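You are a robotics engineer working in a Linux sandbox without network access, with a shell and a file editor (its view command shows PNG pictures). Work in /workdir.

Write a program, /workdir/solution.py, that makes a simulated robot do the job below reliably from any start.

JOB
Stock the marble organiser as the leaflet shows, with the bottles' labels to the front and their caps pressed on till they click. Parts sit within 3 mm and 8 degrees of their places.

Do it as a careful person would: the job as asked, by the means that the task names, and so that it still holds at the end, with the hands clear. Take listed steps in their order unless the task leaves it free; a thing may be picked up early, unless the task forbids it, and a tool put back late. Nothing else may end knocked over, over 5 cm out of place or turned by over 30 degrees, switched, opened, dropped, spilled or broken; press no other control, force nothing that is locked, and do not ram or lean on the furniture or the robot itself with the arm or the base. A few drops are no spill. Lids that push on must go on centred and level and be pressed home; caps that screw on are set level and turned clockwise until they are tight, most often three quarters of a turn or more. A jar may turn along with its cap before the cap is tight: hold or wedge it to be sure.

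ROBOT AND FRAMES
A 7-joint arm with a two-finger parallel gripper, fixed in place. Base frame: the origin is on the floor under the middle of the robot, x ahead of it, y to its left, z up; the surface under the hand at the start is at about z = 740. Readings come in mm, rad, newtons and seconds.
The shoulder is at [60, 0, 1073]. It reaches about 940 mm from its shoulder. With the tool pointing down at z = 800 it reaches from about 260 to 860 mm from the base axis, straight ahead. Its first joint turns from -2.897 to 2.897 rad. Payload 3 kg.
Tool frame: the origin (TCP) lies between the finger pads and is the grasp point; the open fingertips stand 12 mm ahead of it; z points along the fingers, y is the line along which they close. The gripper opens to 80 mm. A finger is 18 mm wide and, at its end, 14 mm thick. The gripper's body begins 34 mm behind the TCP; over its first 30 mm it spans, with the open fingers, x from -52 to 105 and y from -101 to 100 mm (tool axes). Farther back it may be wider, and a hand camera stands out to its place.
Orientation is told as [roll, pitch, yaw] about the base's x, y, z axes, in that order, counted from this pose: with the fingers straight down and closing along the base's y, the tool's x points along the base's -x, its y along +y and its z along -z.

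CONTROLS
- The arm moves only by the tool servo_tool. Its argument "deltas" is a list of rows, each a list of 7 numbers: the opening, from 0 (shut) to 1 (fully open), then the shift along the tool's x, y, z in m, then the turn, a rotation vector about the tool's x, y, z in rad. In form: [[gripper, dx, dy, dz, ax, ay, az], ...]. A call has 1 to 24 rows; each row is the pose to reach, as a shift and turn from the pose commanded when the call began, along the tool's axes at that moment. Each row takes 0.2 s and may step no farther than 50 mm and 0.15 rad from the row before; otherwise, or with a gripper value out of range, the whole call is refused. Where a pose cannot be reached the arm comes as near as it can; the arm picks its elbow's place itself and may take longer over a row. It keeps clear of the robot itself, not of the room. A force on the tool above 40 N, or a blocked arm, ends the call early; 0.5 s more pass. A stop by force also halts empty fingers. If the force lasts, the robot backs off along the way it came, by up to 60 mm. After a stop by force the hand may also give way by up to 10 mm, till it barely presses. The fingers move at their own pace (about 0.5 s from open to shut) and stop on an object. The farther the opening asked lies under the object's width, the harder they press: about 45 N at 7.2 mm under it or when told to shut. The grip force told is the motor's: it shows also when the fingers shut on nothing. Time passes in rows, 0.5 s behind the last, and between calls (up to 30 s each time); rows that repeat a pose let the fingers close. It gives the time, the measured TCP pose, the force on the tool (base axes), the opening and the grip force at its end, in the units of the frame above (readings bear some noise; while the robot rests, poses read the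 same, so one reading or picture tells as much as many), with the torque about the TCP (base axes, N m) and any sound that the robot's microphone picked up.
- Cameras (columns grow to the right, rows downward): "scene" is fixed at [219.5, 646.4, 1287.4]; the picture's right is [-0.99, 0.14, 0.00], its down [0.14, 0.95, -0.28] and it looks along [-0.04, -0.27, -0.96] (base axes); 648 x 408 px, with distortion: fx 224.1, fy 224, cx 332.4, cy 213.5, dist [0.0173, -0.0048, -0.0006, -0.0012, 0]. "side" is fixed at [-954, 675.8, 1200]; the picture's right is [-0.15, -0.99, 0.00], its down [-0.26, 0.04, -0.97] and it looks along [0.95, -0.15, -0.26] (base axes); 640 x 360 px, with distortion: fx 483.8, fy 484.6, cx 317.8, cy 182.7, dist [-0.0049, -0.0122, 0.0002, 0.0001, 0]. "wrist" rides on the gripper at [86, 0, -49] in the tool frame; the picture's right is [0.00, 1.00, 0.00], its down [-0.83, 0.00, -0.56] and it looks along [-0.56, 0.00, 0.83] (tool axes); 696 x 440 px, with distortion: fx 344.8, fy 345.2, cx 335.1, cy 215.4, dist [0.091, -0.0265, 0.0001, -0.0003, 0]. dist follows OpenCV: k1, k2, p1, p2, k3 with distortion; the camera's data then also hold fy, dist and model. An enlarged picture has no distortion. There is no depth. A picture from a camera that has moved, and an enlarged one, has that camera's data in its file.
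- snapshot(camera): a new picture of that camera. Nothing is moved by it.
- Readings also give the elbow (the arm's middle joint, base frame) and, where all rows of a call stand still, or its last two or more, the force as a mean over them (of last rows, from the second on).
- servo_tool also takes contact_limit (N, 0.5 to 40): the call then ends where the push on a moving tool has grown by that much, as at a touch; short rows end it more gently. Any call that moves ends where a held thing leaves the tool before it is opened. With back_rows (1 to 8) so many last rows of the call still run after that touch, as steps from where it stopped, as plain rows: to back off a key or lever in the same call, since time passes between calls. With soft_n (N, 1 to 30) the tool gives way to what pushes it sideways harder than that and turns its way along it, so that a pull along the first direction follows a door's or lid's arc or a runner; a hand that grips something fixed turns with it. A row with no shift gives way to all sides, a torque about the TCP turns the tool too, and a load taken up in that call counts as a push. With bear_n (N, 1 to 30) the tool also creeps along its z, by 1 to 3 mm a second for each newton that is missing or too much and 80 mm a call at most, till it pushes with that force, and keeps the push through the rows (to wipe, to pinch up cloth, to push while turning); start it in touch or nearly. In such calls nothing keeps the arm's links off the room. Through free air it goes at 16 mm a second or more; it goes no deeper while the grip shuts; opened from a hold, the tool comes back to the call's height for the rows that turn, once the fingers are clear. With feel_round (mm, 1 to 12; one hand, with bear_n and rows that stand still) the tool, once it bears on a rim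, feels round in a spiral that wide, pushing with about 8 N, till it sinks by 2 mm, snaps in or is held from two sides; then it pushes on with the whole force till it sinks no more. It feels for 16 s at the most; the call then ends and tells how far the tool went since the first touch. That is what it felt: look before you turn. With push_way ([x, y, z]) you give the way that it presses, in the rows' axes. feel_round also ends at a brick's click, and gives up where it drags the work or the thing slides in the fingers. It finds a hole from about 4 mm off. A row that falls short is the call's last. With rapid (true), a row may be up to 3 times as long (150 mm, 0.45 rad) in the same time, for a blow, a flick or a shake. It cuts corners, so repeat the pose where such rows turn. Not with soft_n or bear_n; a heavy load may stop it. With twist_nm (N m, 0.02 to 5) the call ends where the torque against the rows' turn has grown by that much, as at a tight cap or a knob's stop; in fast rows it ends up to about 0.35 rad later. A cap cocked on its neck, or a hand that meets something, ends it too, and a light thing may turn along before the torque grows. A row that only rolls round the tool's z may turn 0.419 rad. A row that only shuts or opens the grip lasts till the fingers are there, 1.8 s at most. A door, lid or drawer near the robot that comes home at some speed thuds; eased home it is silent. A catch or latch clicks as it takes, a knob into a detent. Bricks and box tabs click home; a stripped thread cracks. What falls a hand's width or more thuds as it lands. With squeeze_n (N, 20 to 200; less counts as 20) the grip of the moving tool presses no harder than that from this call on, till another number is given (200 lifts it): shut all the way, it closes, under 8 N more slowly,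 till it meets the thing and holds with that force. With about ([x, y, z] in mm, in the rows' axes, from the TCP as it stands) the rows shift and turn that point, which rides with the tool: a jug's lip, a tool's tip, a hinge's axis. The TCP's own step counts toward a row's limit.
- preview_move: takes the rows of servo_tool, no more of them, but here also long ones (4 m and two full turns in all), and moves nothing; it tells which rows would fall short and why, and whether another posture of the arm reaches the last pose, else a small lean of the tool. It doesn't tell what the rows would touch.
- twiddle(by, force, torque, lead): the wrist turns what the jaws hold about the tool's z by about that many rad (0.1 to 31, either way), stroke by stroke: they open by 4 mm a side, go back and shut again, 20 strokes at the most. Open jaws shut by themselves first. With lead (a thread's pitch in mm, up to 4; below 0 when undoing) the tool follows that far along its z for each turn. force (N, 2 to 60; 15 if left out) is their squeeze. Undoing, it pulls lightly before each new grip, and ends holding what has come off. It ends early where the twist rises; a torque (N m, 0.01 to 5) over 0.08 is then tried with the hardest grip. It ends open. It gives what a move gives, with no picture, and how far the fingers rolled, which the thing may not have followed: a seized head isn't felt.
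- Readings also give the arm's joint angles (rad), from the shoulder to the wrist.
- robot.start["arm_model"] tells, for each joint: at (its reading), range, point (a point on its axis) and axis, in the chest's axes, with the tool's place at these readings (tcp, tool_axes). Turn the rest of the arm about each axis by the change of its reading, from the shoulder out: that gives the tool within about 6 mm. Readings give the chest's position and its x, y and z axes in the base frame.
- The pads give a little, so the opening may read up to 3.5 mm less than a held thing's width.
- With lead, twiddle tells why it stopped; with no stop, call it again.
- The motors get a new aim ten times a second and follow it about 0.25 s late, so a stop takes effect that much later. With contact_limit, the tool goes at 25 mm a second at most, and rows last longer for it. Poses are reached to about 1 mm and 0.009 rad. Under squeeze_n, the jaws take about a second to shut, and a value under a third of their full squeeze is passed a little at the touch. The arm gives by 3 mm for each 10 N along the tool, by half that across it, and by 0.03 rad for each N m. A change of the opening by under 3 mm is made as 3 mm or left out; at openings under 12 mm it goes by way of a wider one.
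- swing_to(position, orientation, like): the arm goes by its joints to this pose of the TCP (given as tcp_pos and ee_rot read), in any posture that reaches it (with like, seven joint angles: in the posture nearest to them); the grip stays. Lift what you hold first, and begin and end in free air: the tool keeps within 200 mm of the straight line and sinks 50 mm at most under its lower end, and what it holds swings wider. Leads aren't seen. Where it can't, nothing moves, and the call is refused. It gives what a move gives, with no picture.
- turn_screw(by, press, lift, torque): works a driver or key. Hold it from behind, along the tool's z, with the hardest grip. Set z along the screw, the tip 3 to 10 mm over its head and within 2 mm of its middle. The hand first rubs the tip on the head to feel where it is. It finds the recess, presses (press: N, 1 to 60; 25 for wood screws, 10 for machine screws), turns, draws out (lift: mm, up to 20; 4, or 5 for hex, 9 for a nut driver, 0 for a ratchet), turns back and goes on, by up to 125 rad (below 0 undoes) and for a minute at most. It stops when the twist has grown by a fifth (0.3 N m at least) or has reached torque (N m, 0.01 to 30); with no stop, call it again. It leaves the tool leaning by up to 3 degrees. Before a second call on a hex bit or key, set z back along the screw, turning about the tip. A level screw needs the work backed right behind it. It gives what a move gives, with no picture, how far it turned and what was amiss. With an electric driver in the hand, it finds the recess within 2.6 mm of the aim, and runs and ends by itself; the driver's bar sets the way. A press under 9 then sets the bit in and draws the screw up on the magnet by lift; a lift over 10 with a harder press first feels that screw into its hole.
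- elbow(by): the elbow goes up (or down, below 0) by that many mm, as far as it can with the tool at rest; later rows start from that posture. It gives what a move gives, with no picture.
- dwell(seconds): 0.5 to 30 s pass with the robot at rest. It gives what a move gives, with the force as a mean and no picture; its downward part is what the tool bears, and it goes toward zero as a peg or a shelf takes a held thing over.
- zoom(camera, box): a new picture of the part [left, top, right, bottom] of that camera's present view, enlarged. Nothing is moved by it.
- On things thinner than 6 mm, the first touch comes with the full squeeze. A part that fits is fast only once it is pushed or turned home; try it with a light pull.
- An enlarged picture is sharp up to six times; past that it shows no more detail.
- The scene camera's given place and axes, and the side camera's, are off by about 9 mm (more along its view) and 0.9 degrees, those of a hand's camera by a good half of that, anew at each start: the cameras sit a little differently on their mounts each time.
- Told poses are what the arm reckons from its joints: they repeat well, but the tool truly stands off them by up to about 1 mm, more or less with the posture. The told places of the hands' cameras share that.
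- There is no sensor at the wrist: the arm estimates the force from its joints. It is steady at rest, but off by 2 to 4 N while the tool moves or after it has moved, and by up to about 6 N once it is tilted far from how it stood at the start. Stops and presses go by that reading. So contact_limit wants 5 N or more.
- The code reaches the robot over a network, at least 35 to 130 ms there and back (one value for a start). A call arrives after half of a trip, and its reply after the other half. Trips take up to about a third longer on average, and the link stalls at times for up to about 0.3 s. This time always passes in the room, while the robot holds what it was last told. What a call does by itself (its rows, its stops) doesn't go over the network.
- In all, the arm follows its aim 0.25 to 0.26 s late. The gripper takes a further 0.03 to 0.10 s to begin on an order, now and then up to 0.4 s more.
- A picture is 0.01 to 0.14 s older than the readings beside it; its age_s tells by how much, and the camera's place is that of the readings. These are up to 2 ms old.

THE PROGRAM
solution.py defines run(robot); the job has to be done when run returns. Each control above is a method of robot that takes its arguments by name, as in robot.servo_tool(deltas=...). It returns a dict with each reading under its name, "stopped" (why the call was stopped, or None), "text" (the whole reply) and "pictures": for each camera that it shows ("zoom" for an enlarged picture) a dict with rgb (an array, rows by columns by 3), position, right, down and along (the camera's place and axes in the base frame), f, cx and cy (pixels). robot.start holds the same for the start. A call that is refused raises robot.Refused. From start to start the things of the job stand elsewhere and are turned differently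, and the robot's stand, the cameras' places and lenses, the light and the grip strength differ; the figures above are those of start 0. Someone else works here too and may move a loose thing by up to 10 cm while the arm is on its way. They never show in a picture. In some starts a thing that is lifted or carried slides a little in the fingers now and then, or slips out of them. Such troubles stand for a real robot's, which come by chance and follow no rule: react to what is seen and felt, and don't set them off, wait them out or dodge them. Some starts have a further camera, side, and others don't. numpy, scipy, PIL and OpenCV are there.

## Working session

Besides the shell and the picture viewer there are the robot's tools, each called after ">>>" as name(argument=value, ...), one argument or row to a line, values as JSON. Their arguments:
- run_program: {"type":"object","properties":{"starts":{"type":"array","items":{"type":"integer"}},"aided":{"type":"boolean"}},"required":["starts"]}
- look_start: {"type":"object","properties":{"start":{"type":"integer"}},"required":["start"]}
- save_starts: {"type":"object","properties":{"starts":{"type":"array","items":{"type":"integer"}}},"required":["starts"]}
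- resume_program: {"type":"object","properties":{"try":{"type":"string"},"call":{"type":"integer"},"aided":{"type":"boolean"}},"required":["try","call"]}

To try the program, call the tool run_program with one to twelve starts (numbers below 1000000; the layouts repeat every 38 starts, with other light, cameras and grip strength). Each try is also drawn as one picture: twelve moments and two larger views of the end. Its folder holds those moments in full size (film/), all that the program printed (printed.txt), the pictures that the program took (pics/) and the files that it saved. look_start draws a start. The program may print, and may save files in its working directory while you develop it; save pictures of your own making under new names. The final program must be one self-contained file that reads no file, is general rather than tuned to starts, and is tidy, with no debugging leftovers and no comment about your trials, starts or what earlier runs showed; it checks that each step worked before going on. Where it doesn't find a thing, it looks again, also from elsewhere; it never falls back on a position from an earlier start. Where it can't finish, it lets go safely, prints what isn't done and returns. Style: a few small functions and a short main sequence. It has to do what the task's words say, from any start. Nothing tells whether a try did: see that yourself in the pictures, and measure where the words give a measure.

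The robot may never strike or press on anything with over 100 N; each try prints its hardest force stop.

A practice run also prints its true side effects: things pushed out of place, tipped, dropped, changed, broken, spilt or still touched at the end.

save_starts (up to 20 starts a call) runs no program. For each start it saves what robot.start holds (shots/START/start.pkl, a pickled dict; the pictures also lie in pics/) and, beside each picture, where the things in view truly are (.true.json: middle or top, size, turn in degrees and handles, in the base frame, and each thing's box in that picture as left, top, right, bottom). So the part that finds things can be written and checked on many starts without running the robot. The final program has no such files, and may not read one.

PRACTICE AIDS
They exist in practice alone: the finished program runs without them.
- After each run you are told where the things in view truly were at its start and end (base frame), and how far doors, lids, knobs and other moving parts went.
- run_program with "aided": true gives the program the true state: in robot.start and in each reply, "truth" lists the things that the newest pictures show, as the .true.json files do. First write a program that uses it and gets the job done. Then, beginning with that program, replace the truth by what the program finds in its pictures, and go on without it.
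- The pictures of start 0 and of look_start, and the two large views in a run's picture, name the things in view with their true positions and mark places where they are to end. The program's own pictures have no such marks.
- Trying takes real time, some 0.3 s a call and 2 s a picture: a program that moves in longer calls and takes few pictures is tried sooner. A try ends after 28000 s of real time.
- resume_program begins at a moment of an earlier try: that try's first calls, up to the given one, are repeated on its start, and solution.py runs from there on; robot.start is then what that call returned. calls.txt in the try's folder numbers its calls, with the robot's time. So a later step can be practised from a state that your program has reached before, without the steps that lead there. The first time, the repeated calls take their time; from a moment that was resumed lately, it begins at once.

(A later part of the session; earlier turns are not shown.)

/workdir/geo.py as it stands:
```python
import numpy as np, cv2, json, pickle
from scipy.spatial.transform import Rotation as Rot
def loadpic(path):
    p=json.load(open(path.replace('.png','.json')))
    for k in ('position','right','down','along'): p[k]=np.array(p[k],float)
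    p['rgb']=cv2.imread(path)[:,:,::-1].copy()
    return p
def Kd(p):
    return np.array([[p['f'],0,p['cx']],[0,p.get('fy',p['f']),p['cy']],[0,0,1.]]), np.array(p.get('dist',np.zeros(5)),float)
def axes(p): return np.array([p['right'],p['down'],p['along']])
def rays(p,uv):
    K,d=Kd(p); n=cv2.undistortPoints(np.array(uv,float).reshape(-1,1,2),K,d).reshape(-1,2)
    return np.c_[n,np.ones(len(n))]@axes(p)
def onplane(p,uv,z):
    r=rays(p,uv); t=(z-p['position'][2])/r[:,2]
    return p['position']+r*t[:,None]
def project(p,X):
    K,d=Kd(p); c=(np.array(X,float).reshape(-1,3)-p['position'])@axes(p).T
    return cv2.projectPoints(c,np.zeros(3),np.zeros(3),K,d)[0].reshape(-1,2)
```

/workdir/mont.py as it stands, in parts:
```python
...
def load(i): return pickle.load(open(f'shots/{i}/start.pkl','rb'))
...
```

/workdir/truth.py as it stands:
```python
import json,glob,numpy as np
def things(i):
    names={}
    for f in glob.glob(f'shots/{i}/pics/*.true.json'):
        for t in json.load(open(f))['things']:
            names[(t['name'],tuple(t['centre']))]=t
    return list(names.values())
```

```bash
cd /workdir && ls && ls src runs && cat src/a_head.py src/c_geom.py && cat col1.py && cat org2.py
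```

```text
col1.py
geo.py
hand.py
lib0.py
mont.py
org0.py
org1.pkl
org1.py
org2.pkl
org2.py
pics
runs
shots
solution.py
src
start0
tile.py
truth.py
v
runs:
003_start5
004_start5
005_start5
006_start5
007_start5
008_start5
009_start5
010_start5
011_start11
011_start30

src:
a_head.py
c_geom.py
"""Stocks the marble organiser: finds each part with the wrist camera, sets it in its recess, checks it.

Lengths are in mm and angles in rad. Poses are 4 x 4 matrices in the base frame. The organiser's frame
lies on the table under its middle, with x to the right and y to the back as seen from its front.
"""
from dataclasses import dataclass

import cv2
import numpy as np
from scipy.optimize import least_squares
from scipy.spatial.transform import Rotation


# ---------------------------------------------------------------- poses

DOWN = np.diag([-1.0, 1, -1, 1])
inv = np.linalg.inv


def shift(x=0.0, y=0.0, z=0.0):
    pose = np.eye(4)
    pose[:3, 3] = x, y, z
    return pose


def turn(x=0.0, y=0.0, z=0.0):
    pose = np.eye(4)
    pose[:3, :3] = cv2.Rodrigues(np.array([x, y, z], float))[0]
    return pose


def nudge(step):
    """Pose from three shifts and a rotation vector."""
    return shift(*step[:3]) @ turn(*step[3:])


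def standing(x, y, z, yaw=0.0):
    return shift(x, y, z) @ turn(z=yaw)


def apply(pose, points):
    return np.asarray(points, float) @ pose[:3, :3].T + pose[:3, 3]


def rotvec(pose):
    return Rotation.from_matrix(pose[:3, :3]).as_rotvec()


def yaw_of(pose):
    return np.arctan2(pose[1, 0] - pose[0, 1], pose[0, 0] + pose[1, 1])


def wrap(angle, middle=0.0):
    return (angle - middle + np.pi) % (2 * np.pi) - np.pi + middle


def unit(vectors):
    return vectors / (np.linalg.norm(vectors, axis=-1, keepdims=True) + 1e-9)


def apart(a, b):
    """Level distance between two poses."""
    return np.linalg.norm(a[:2, 3] - b[:2, 3])

# collection prototype
SHOULDER=np.array([60,0,1073.])
def polar(T):
    x,y=T[:2,3]-SHOULDER[:2]; az=np.arctan2(y,x); yaw=yaw_of(T@DOWN)
    return np.array([az,np.hypot(x,y),T[2,3],wrap(yaw-az,np.pi/4),*rotvec(turn(z=-yaw)@T@DOWN)[:2]])
def from_polar(az,r,z,spin,lx,ly):
    return standing(SHOULDER[0]+r*np.cos(az),r*np.sin(az),z,az+spin)@turn(lx,ly)@DOWN
class Arm:
    def __init__(s,robot):
        s.robot=robot; s.read(robot.start); s.aim=s.pose.copy()
    def read(s,r):
        s.r=r; s.pose=shift(*r['tcp_pos']); s.pose[:3,:3]=Rotation.from_euler('xyz',r['ee_rot']).as_matrix(); s.pose=s.pose@DOWN
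    def go(s,T):
        a,b=polar(s.aim),polar(T); d=abs(b-a)
        n=int(np.ceil(max(1,np.linalg.norm([d[0]*max(a[1],b[1]),d[1],d[2]])/45,(abs((b-a)[0]+(b-a)[3])+np.hypot(d[4],d[5]))/.14)))
        path=[from_polar(*(a+(b-a)*k/n)) for k in range(1,n+1)]
        for i in range(0,n,24):
            st=[inv(s.aim)@p for p in path[i:i+24]]
            r=s.robot.servo_tool(deltas=[[1.0,*map(float,q[:3,3]/1000),*map(float,rotvec(q))] for q in st]); s.read(r); s.aim=s.aim@st[-1]
            e=inv(s.aim)@s.pose
            if r['stopped'] or np.linalg.norm(e[:3,3])>2.5: print('OFF',np.round(b,2),e[:3,3].round(1),r['text']); s.aim=s.pose.copy()
        print(np.round(b,2),r['joint angles'])
CAM=np.array([86,0,-49.]); ALONG=np.array([-.5639,0,.8258])
def viewpoint(X,dist,spin,pitch):
    az=np.arctan2(X[1],X[0]-60); T=turn(z=az+spin)@turn(y=pitch)@DOWN
    T[:3,3]=X-T[:3,:3]@(ALONG*dist+CAM); return T
def project(p,X):
    c=(np.array(X,float).reshape(-1,3)-p['position'])@np.array([p['right'],p['down'],p['along']]).T
    K=np.array([[p['f'],0,p['cx']],[0,p.get('fy',p['f']),p['cy']],[0,0,1.]])
    return cv2.projectPoints(c,np.zeros(3),np.zeros(3),K,np.array(p.get('dist',np.zeros(5)),float))[0].reshape(-1,2)
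import pickle
def run(robot):
    sc,x,y,a=find(robot.start['pictures']['scene']); O=standing(x,y,740,a)
    arm=Arm(robot); log=[]
    def snap(): log.append(robot.snapshot(camera='wrist')['pictures']['wrist'])
    C=apply(O,[0,0,16])
    for spin,pitch in [(-1.5,.3),(0,0.1),(1.57,.2),(3.14,0.0),(3.14,.59)]:
        arm.go(viewpoint(C,310,spin,pitch)); snap()
    for u,v in [(-380,-70),(-380,200),(0,180),(380,200),(380,-70),(0,-60)]:
        X=apply(O,[u,v,0]); r=np.hypot(X[0]-60,X[1])
        arm.go(viewpoint(X,420,np.pi,.59+max(0,r-720)/420)); snap()
    for u,v in [(-350,0),(-350,150),(350,150),(350,0)]:
        X=apply(O,[u,v,0]); r=np.hypot(X[0]-60,X[1])
        arm.go(viewpoint(X,380,0,np.clip((620-r)/400,0,.6))); snap()
    pickle.dump((O,log),open('log.pkl','wb'))
from geo import *
from truth import things
import time
ROUND=[(-140,72,30.4),(-92,72,30.4),(-44,72,30.4),(4,72,30.4),(62,66,56.4),(132,66,56.4),(54,-56,52.4),(130,-60,44.4)]
RECT=[(-76,16,152.4,22.4),(-76,-26,152.4,16.4),(-122,-70,54.4,20.4),(-38,-70,66.4,20.4),(98,4,66.4,5.4)]
def template(a,s):
    x,y=np.meshgrid(np.arange(-220,221,s),np.arange(-220,221,s),indexing='ij')
    u=x*np.cos(a)+y*np.sin(a); v=-x*np.sin(a)+y*np.cos(a)
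    T=((abs(u)<172)&(abs(v)<106)).astype(np.float32); W=(abs(u)<184)&(abs(v)<118)
    for a,b,d in ROUND: T[np.hypot(u-a,v-b)<d/2]=0
    for a,b,l,w in RECT: T[(abs(u-a)<l/2)&(abs(v-b)<w/2)]=0
    return (T-T[W].mean())*W,W.astype(np.float32)
def ortho(p,X):
    uv=project(p,X.reshape(-1,3)).reshape(X.shape[:2]+(2,)).astype(np.float32)
    uv[(X-p['position'])@p['along']<50]=-9
    return cv2.remap(p['rgb'],uv[...,0],uv[...,1],cv2.INTER_LINEAR)
def find(p):
    s=4
    x,y=np.meshgrid(np.arange(-300,1100,s),np.arange(-1000,1000,s),indexing='ij')
    g=ortho(p,np.dstack([x,y,0*x+756.])).astype(np.float32).mean(2)
    best=[]
    for a in np.radians(np.arange(-180,180,3)):
        T,W=template(a,s); n=W.sum()
        f=lambda i,k:cv2.filter2D(i,-1,k)
        S=f(g,T)/np.sqrt((T*T).sum()*(np.maximum(f(g*g,W)-f(g,W)**2/n,0)+n*25))
        k=S.argmax(); best.append((S.flat[k],x.flat[k],y.flat[k],a))
    return max(best)
if __name__=='__main__':
  out={};ims=[]
  for i in range(38):
    p=pickle.load(open(f'shots/{i}/start.pkl','rb'))['pictures']['scene']
    t=time.time(); sc,x,y,a=find(p); out[i]=(x,y,a)
    U=np.array([np.cos(a),np.sin(a),0]);V=np.array([-U[1],U[0],0]);O=np.array([x,y,740.])
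    uv=np.array([[(t['centre']-O)@U,(t['centre']-O)@V] for t in things(i)])
    print(i,round(sc,2),x,y,round(np.degrees(a)),'base at',round((np.array([60,0,0])-O)@U),round((np.array([60,0,0])-O)@V),uv.min(0).round(),uv.max(0).round(),round(time.time()-t,1))
    u,v=np.meshgrid(np.arange(-900,900,5),np.arange(700,-400,-5))
    im=ortho(p,O+u[...,None]*U+v[...,None]*V)[:,:,::-1].copy(); cv2.putText(im,str(i),(0,20),0,.7,(0,0,255),2); ims.append(im)
  pickle.dump(out,open('org2.pkl','wb'))
  ims+=[ims[0]*0]*2
  cv2.imwrite('v/a.png',np.vstack([np.hstack(ims[k:k+5]) for k in range(0,40,5)]))
```

```bash
cd /workdir && cat org1.py geo.py truth.py tile.py lib0.py
```

```text
from geo import *
from scipy.optimize import least_squares
from scipy.ndimage import map_coordinates
np.set_printoptions(precision=2,suppress=True,linewidth=150)
log=pickle.load(open('runs/006_start5/log.pkl','rb'))
G=np.array([[0,0,344,212],[-140,72,31,0],[-92,72,31,0],[-44,72,31,0],[4,72,31,0],[61,66,57,0],[131,66,57,0],[54,-56,53,0],[129,-59,45,0],
 [-75.5,16.5,153,23],[-75.5,-25.5,153,17],[-121.5,-69.5,55,21],[-37.5,-69.5,67,21],[97,5,67,6]],float)
RD=[0]+[1]*8+[0]*5
def model(G):
    P=[];N=[]
    for k,(u,v,a,b) in enumerate(G):
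        if RD[k]:
            t=np.linspace(0,2*np.pi,32,endpoint=False); n=np.c_[np.cos(t),np.sin(t)]; p=n*a/2
        else:
            s=np.linspace(-.45,.45,20); s2=np.linspace(-.3,.3,4) if k else s
            p=np.r_[np.c_[s*a,0*s+b/2],np.c_[s*a,0*s-b/2],np.c_[0*s2+a/2,s2*b],np.c_[0*s2-a/2,s2*b]]
            n=np.r_[[[0,1.]]*20,[[0,-1]]*20,[[1,0]]*len(s2),[[-1,0]]*len(s2)]
        P.append(p+[u,v]);N.append(n*(1 if k else -1))
    return np.vstack(P),np.vstack(N)
def world(o,P):
    c,s=np.cos(o[3]),np.sin(o[3])
    return np.c_[o[0]+c*P[:,0]-s*P[:,1],o[1]+s*P[:,0]+c*P[:,1],0*P[:,0]+o[2]]
def cam(p,h,d=np.zeros(6)):
    q=dict(p); A=axes(p); U,_,V=np.linalg.svd(A); A=U@V
    q['position']=p['position']+h[:3]@A+d[:3]
    q['right'],q['down'],q['along']=(Rot.from_rotvec(d[3:]/1000).as_matrix()@A.T@Rot.from_rotvec(h[3:]/1000).as_matrix()).T
    return q
def measure(p,o,G,w):
    P,N=model(G); X=world(o,P); u=project(p,X); ut=project(p,world(o,P+N[:,::-1]*[1,-1]*.1))-u; un=project(p,world(o,P+N*.1))-u
    n=ut[:,::-1]*[1,-1]; n/=np.linalg.norm(n,axis=1)[:,None]; n*=np.sign((n*un).sum(1))[:,None]
    k=np.arange(-w-1,w+1.01,.25); S=u[:,None]+k[None,:,None]*n[:,None]
    g=p['rgb'].astype(float).mean(2); I=map_coordinates(g,[S[...,1],S[...,0]],order=3,cval=np.nan,prefilter=True)
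    D=I[:,4:]-I[:,:-4]; kk=k[2:-2]; ok=np.isfinite(D).all(1)&(((X-p['position'])@p['along'])>30); D=np.nan_to_num(D)
    j=D.argmax(1); ok&=(j>0)&(j<len(kk)-1)&(D.max(1)>12); j=np.clip(j,1,len(kk)-2); i=np.arange(len(j))
    a,b,c=D[i,j-1],D[i,j],D[i,j+1]; off=kk[j]+.25*.5*(a-c)/np.minimum(a-2*b+c,-1e-6)
    ok&=I[i,np.minimum(j+10,len(k)-1)]>150
    return ok,u+off[:,None]*n,n
o=np.array([443,371,756,-np.pi/4]);h=np.zeros(6)
pics=[p for r,p in log]
for it,w in enumerate([9,7,4,2.5,2,2,2]):
    M=[measure(cam(p,h),o,G,w) for p in pics]
    free=it>=4
    def res(x):
        G2=G+(np.r_[0,0,x[10:]].reshape(-1,4) if free else 0); X=world(x[:4],model(G2)[0])
        r=[((project(cam(p,x[4:10]),X[ok])-e[ok])*n[ok]).sum(1) for p,(ok,e,n) in zip(pics,M)]
        return np.concatenate(r+[x[10:]*0.01])
    s=least_squares(res,np.r_[o,h,np.zeros(G.size-2 if free else 0)],loss='soft_l1',f_scale=.5); x=s.x; o=x[:4];h=x[4:10]
    if free: G=G+np.r_[0,0,x[10:]].reshape(-1,4)
    print(o,np.degrees(o[3]),h,np.median(abs(s.fun)),[m[0].sum() for m in M])
print(G)
X=world(o,model(G)[0])
for p,(r,_) in zip(pics,log):
    ok,e,n=measure(cam(p,h),o,G,2.5)
    s=least_squares(lambda x:((project(cam(p,h),world(o+x*[1,1,1,.001],model(G)[0])[ok])-e[ok])*n[ok]).sum(1),np.zeros(4),loss='soft_l1',f_scale=.3)
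    print(r['ee_rot'],s.x,np.median(abs(s.fun)).round(3))
pickle.dump((o,h,G),open('org1.pkl','wb'))
import numpy as np, cv2, json, pickle
from scipy.spatial.transform import Rotation as Rot
def loadpic(path):
    p=json.load(open(path.replace('.png','.json')))
    for k in ('position','right','down','along'): p[k]=np.array(p[k],float)
    p['rgb']=cv2.imread(path)[:,:,::-1].copy()
    return p
def Kd(p):
    return np.array([[p['f'],0,p['cx']],[0,p.get('fy',p['f']),p['cy']],[0,0,1.]]), np.array(p.get('dist',np.zeros(5)),float)
def axes(p): return np.array([p['right'],p['down'],p['along']])
def rays(p,uv):
    K,d=Kd(p); n=cv2.undistortPoints(np.array(uv,float).reshape(-1,1,2),K,d).reshape(-1,2)
    return np.c_[n,np.ones(len(n))]@axes(p)
def onplane(p,uv,z):
    r=rays(p,uv); t=(z-p['position'][2])/r[:,2]
    return p['position']+r*t[:,None]
def project(p,X):
    K,d=Kd(p); c=(np.array(X,float).reshape(-1,3)-p['position'])@axes(p).T
    return cv2.projectPoints(c,np.zeros(3),np.zeros(3),K,d)[0].reshape(-1,2)
import json,glob,numpy as np
def things(i):
    names={}
    for f in glob.glob(f'shots/{i}/pics/*.true.json'):
        for t in json.load(open(f))['things']:
            names[(t['name'],tuple(t['centre']))]=t
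    return list(names.values())
import sys,cv2,numpy as np
def tile(files,out,cols=2,scale=1.0,label=True):
    ims=[cv2.imread(f) for f in files]
    h=max(i.shape[0] for i in ims);w=max(i.shape[1] for i in ims)
    T=np.zeros((h*((len(ims)+cols-1)//cols),w*cols,3),np.uint8)
    for k,(i,f) in enumerate(zip(ims,files)):
        if label: cv2.putText(i,f.split('/')[-1][:-4],(3,14),0,.5,(0,0,255),1)
        T[k//cols*h:k//cols*h+i.shape[0],k%cols*w:k%cols*w+i.shape[1]]=i
    cv2.imwrite(out,cv2.resize(T,None,fx=scale,fy=scale,interpolation=cv2.INTER_AREA))
if __name__=='__main__': tile(sys.argv[4:],sys.argv[1],int(sys.argv[2]),float(sys.argv[3]))
import numpy as np, cv2
from scipy.spatial.transform import Rotation as Rot
R0=np.diag([-1.,1,-1])
def rot(roll,pitch,yaw): return Rot.from_euler('xyz',[roll,pitch,yaw]).as_matrix()@R0
class Arm:
    def __init__(s,robot):
        s.robot=robot; s.take(robot.start); s.g=1.0
        s.cp,s.cR=s.p.copy(),s.R.copy()
    def take(s,r):
        s.r=r; s.p=np.array(r['tcp_pos'],float); s.R=rot(*r['ee_rot'])
    def rows(s,p,R,g,step=45,turn=0.14):
        d=s.cR.T@(np.array(p,float)-s.cp); w=Rot.from_matrix(s.cR.T@R).as_rotvec()
        n=int(max(1,np.ceil(np.linalg.norm(d)/step),np.ceil(np.linalg.norm(w)/turn)))
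        return [[g,*(d*k/n/1000),*(w*k/n)] for k in range(1,n+1)]
    def go(s,p,R=None,g=None,step=45,hold=0,verbose=True,**kw):
        R=s.cR if R is None else R
        if g is not None: s.g=g
        while True:
            rows=s.rows(p,R,s.g,step); done=len(rows)+hold<=24
            rows=(rows+[rows[-1]]*hold)[:24]
            r=s.robot.servo_tool(deltas=[[float(x) for x in q] for q in rows],**kw); s.take(r)
            q=np.array(rows[-1]); s.cp=s.cp+s.cR@q[1:4]*1000; s.cR=s.cR@Rot.from_rotvec(q[4:]).as_matrix()
            if verbose: print('go',np.round(p,1),'->',r['tcp_pos'],r['ee_rot'],'err',np.round(s.p-s.cp,1),np.round(Rot.from_matrix(s.R@s.cR.T).as_rotvec(),3),'F',r['ft_force'],'gap',r['finger_gap'],r['finger_force'],r['stopped'],'t',r['time_s'],list(r['pictures']))
            if r["stopped"]:
                s.cp,s.cR=s.p.copy(),s.R.copy(); return r
            if done: return r
def project(p,X):
    c=(np.array(X,float).reshape(-1,3)-p['position'])@np.array([p['right'],p['down'],p['along']]).T
    K=np.array([[p['f'],0,p['cx']],[0,p.get('fy',p['f']),p['cy']],[0,0,1.]])
    return cv2.projectPoints(c,np.zeros(3),np.zeros(3),K,np.array(p.get('dist',np.zeros(5)),float))[0].reshape(-1,2)
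def zoom_at(robot,pic,X,size,cam='wrist'):
    u,v=project(pic,X)[0]; d=(np.array(X)-pic['position'])@pic['along']; h=size/2*pic['f']/d; w=h*696/440
    try: return robot.zoom(camera=cam,box=[int(max(0,u-w)),int(max(0,v-h)),int(min(696,u+w)),int(min(440,v+h))])['pictures']['zoom']
    except robot.Refused as e: print('refused',e)
```

View /workdir/v/a.png

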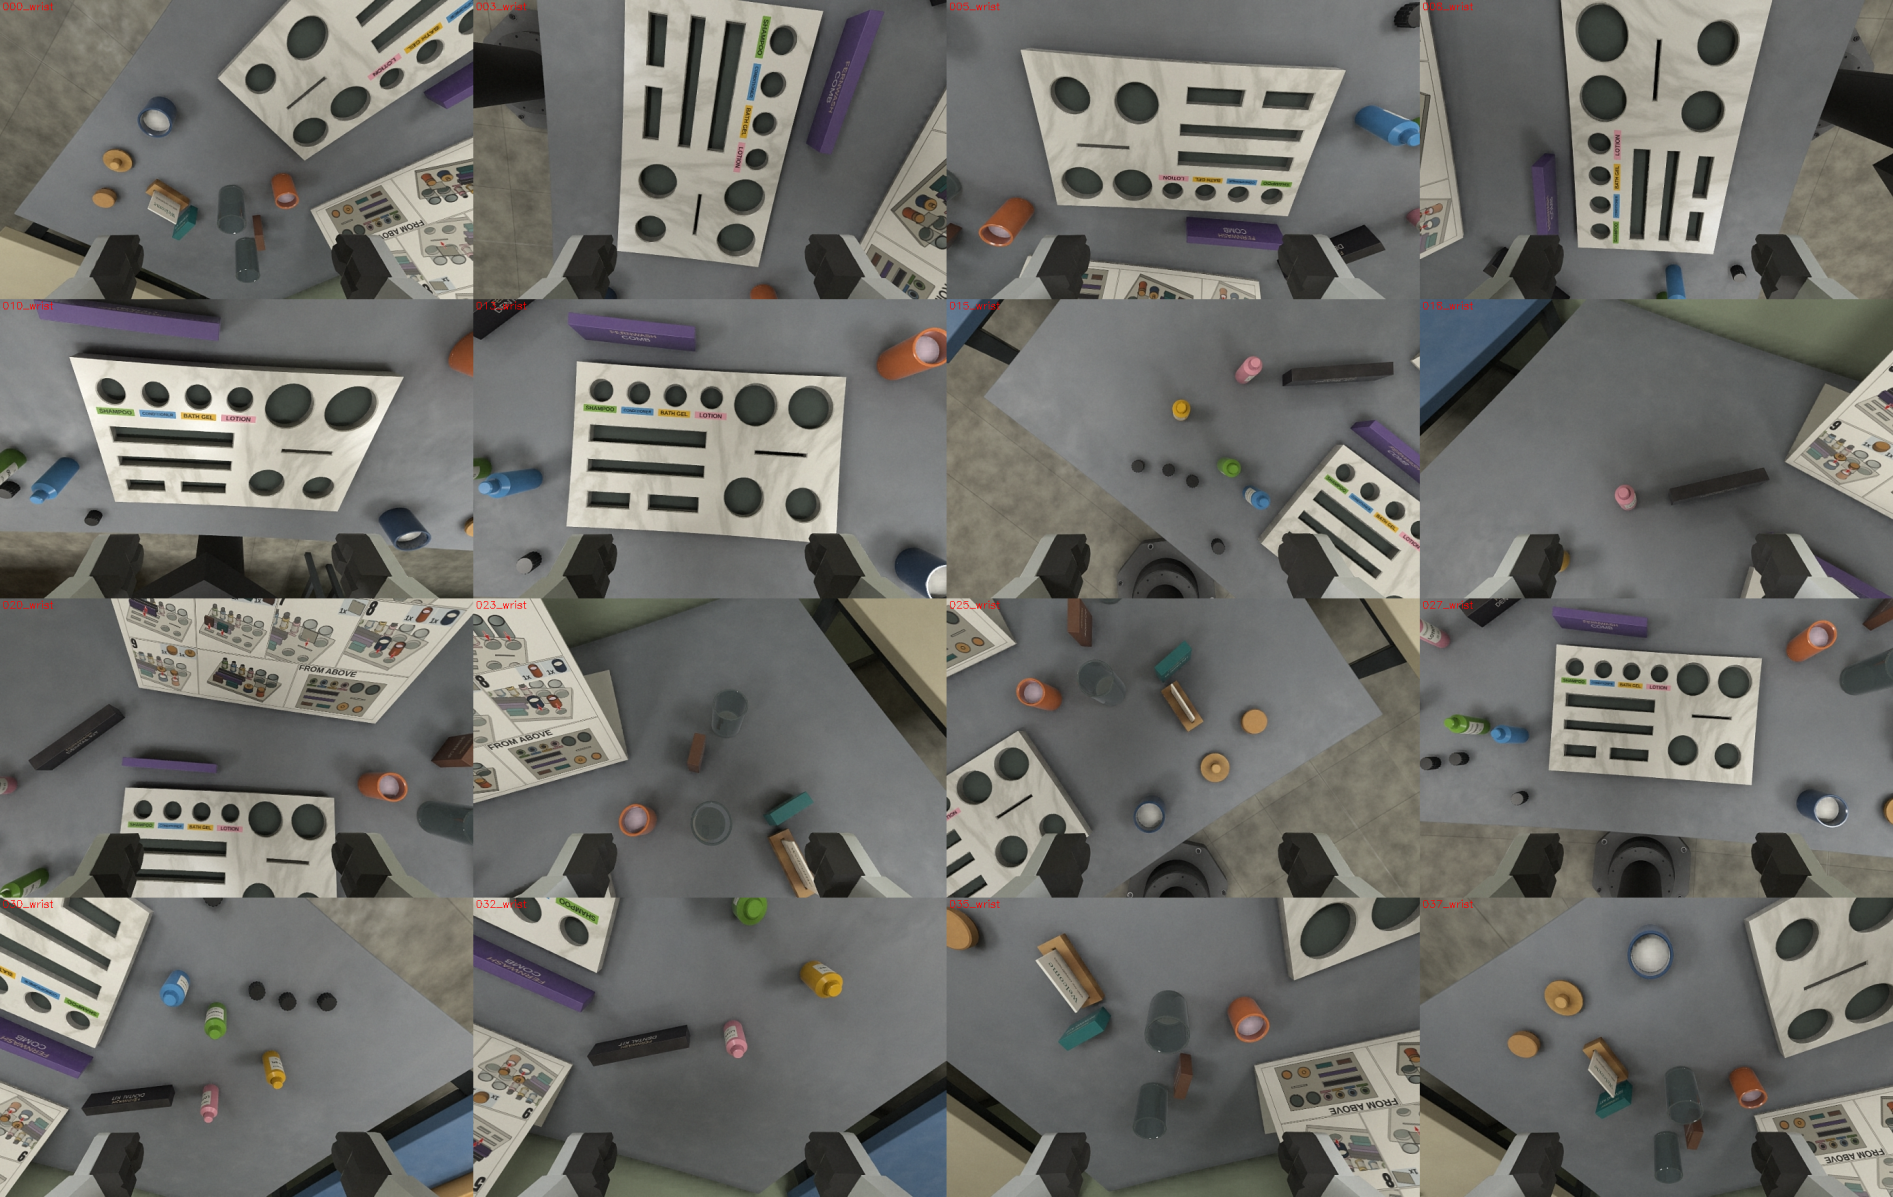

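```bash
cd /workdir && python3 -c "
import pickle,numpy as np
from truth import things
s=pickle.load(open('shots/0/start.pkl','rb'))
print(s.keys()); print(s['arm_model'])
for i in [1,2,3,9,17,30]:
    s=pickle.load(open(f'shots/{i}/start.pkl','rb')); print(s['chest position'],s['arm_model']['joints'][1]['point'] if isinstance(s['arm_model'],dict) and 'joints' in s['arm_model'] else '',s['tcp_pos'])
print(sorted(set(round(t['centre'][2]-t['size'][2]/2,1) for i in range(38) for t in things(i))))
print(things(30)[0]); print([t['name'] for t in things(30)])
"; cat runs/011_start30/printed.txt | cut -c1-220 | head -30; cat hand.py | head -30
```

```text
dict_keys(['stopped', 'text', 'time_s', 'tcp_pos', 'ee_rot', 'ft_force', 'torque', 'finger_gap', 'finger_force', 'joint angles', 'elbow', 'chest position', 'chest axes', 'pictures', 'arm_model'])
{'at': [0.1391, -0.22235, 0.03595, 2.56459, 0.01134, 0.79796, 0.16528], 'range': [[-2.86234, 2.86234], [-1.72788, 1.72788], [-2.86234, 2.86234], [0.10472, 3.03687], [-2.86234, 2.86234], [-0.57596, 3.12414], [-3.64774, 2.07694]], 'point': [[60.0, 0.0, 0.0], [60.0, 0.0, 0.0], [-9.0, -9.7, 308.2], [70.2, 4.4, 326.4], [398.3, 60.4, 117.8], [398.3, 60.4, 117.8], [485.2, 75.0, 10.9]], 'axis': [[0.0, 0.0, 1.0], [-0.1387, 0.9903, 0.0], [-0.2183, -0.0306, 0.9754], [-0.1732, 0.9849, -0.0079], [0.7069, 0.1187, -0.6973], [-0.1654, 0.9862, 0.0002], [0.0011, 0.0004, -1.0]], 'slides': [False, False, False, False, False, False, False], 'tcp': [485.3, 75.1, -89.1], 'tool_axes': [[-1.0, -0.001, -0.0011], [-0.001, 1.0, 0.0004], [0.0011, 0.0004, -1.0]]}
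[0.0, -0.1, 1073.0]  [336.2, 349.2, 1080.8]
[-0.1, 0.1, 1073.0]  [328.1, -357.5, 1070.4]
[-0.2, -0.1, 1073.0]  [430.9, 327.5, 1030.7]
[0.0, 0.1, 1073.1]  [452.0, -215.0, 991.6]
[-0.1, -0.2, 1073.0]  [146.0, 344.9, 1037.9]
[0.1, -0.1, 1073.0]  [472.0, 269.2, 1046.7]
[739.5, 740.0, 744.0]
{'name': 'small shampoo bottle', 'centre': [208.0, 627.0, 774.0], 'size': [28.0, 28.0, 68.0], 'yaw': 3.0, 'tilt': 0, 'foot_top_z': [740.0, 808.0], 'box': [338, 276, 352, 289]}
['small shampoo bottle', 'small conditioner bottle', 'small bath gel bottle', 'small lotion bottle', 'dental kit carton', 'comb carton', 'shower cap carton', 'sewing kit carton', 'smoked glass', 'smoked glass', 'cotton pad jar', 'bamboo lid', 'bath salts jar', 'cork stopper', 'welcome card', 'black bottle cap']
[ 9.0000e-01  5.9146e+02  9.8000e+02 -1.5400e+00 -0.0000e+00  3.0000e-01] [0.695, 0.251, 0.138, 1.99, 0.319, 0.958, 1.283]
[ 8.6000e-01  5.2496e+02  9.7083e+02  0.0000e+00 -0.0000e+00  1.0000e-01] [0.628, 0.11, 0.232, 2.187, -0.028, 0.948, 0.019]
[ 7.8000e-01  5.9440e+02  9.7652e+02  1.6500e+00 -0.0000e+00  2.0000e-01] [0.527, 0.257, 0.314, 2.004, -0.351, 0.922, -1.386]
[8.6000e-01 6.8147e+02 9.6300e+02 3.1400e+00 0.0000e+00 0.0000e+00] [0.412, 0.576, 0.538, 1.621, -0.328, 1.04, -2.951]
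[8.6000e-01 5.5129e+02 9.7741e+02 3.1400e+00 0.0000e+00 5.9000e-01] [0.229, 0.045, 0.564, 2.552, -0.356, -0.045, -2.854]
[1.4700e+00 6.3048e+02 1.0714e+03 3.1400e+00 0.0000e+00 5.9000e-01] [0.49, 0.091, 0.969, 2.231, -0.213, 0.279, -2.986]
[1.28000e+00 7.24550e+02 1.02596e+03 3.14000e+00 0.00000e+00 1.01000e+00] [0.845, 0.485, 0.375, 1.689, -2.363, 0.01, -0.974]
[ 8.40000e-01  6.91090e+02  1.06382e+03  3.14000e+00 -0.00000e+00
  7.10000e-01] [0.175, 0.291, 0.639, 2.053, -0.627, 0.169, -2.672]
[3.8000e-01 7.1346e+02 1.0399e+03 3.1400e+00 0.0000e+00 9.2000e-01] [0.567, 0.401, -0.372, 1.963, -1.016, -0.257, -2.124]
[ 2.1000e-01  5.8056e+02  1.0714e+03  3.1400e+00 -0.0000e+00  5.9000e-01] [-0.569, -0.12, 0.801, 2.403, 0.278, 0.237, -3.348]
[8.7000e-01 4.9247e+02 1.0714e+03 3.1400e+00 0.0000e+00 5.9000e-01] [0.543, -0.372, 0.377, 2.669, 0.393, 0.241, -3.426]
[   1.37  581.26 1004.8     0.      0.      0.  ] [-0.618, -0.469, 1.881, 2.007, 0.525, 1.044, -0.358]
[   1.27  710.34 1004.8     0.      0.      0.  ] [-1.178, -0.826, 2.138, 1.395, 0.696, 1.299, -0.354]
[3.9000e-01 6.7415e+02 1.0048e+03 0.0000e+00 0.0000e+00 0.0000e+00] [-1.873, -0.829, 1.951, 1.58, 0.801, 1.29, -0.438]
[3.1000e-01 5.3809e+02 1.0048e+03 0.0000e+00 0.0000e+00 0.0000e+00] [-1.41, -0.627, 1.585, 2.149, 0.721, 1.105, -0.506]
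from geo import *
from lib0 import rot
def ortho(f,p,R,ax,off):
    P=loadpic(f); s=3.0
    u,z=np.meshgrid(np.arange(-130,130,1/s),np.arange(-200,30,1/s))
    L=np.zeros(u.shape+(3,)); L[...,ax]=u; L[...,2]=z; L[...,1-ax]=off
    uv=project(P,L.reshape(-1,3)@R.T+p).reshape(u.shape+(2,)).astype(np.float32)
    im=cv2.remap(P['rgb'][:,:,::-1].copy(),uv[...,0],uv[...,1],cv2.INTER_LINEAR)
    for k in range(-120,130,20):
        cv2.line(im,(int((k+130)*s),0),(int((k+130)*s),9999),(0,0,255) if k==0 else (255,255,0),1);cv2.putText(im,str(k),(int((k+130)*s),12),0,.4,(0,0,255))
    for k in range(-200,30,20):
        cv2.line(im,(0,int((k+200)*s)),(9999,int((k+200)*s)),(0,0,255) if k==0 else (255,255,0),1);cv2.putText(im,str(k),(0,int((k+200)*s)),0,.4,(0,0,255))
    return im
a=ortho('runs/006_start5/pics/002_zoom.png',np.array([350,450,900]),rot(0,0,-0.155),1,0)
b=ortho('runs/006_start5/pics/006_zoom.png',np.array([350,450,900]),rot(0,0,1.415),0,0)
cv2.imwrite('v/a.png',np.hstack([a,b]))
```

```bash
cd /workdir && python3 -c "
import pickle,numpy as np
from truth import things
O=pickle.load(open('org2.pkl','rb'))
A=[]
for i in range(38):
    x,y,a=O[i]; az0=np.arctan2(y,x-60)
    P=np.array([t['centre'][:2] for t in things(i)])-[60,0]
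    az=np.arctan2(P[:,1],P[:,0])-az0; r=np.hypot(*P.T)
    A.append([np.hypot(x-60,y),az0,az.min(),az.max(),r.min(),r.max()])
A=np.array(A); print(A.min(0).round(2),A.max(0).round(2))
"
python3 tile.py v/a.png 3 0.8 $(ls runs/005_start5/pics/*zoom.png | tail -12); ls runs/005_start5/pics/*.png | wc -l
```

```text
[ 3.9650e+02 -1.1200e+00 -1.2300e+00  4.5000e-01  2.2472e+02  7.2724e+02] [ 5.9761e+02  9.7000e-01 -5.8000e-01  1.1400e+00  5.3537e+02  9.0488e+02]
24
```

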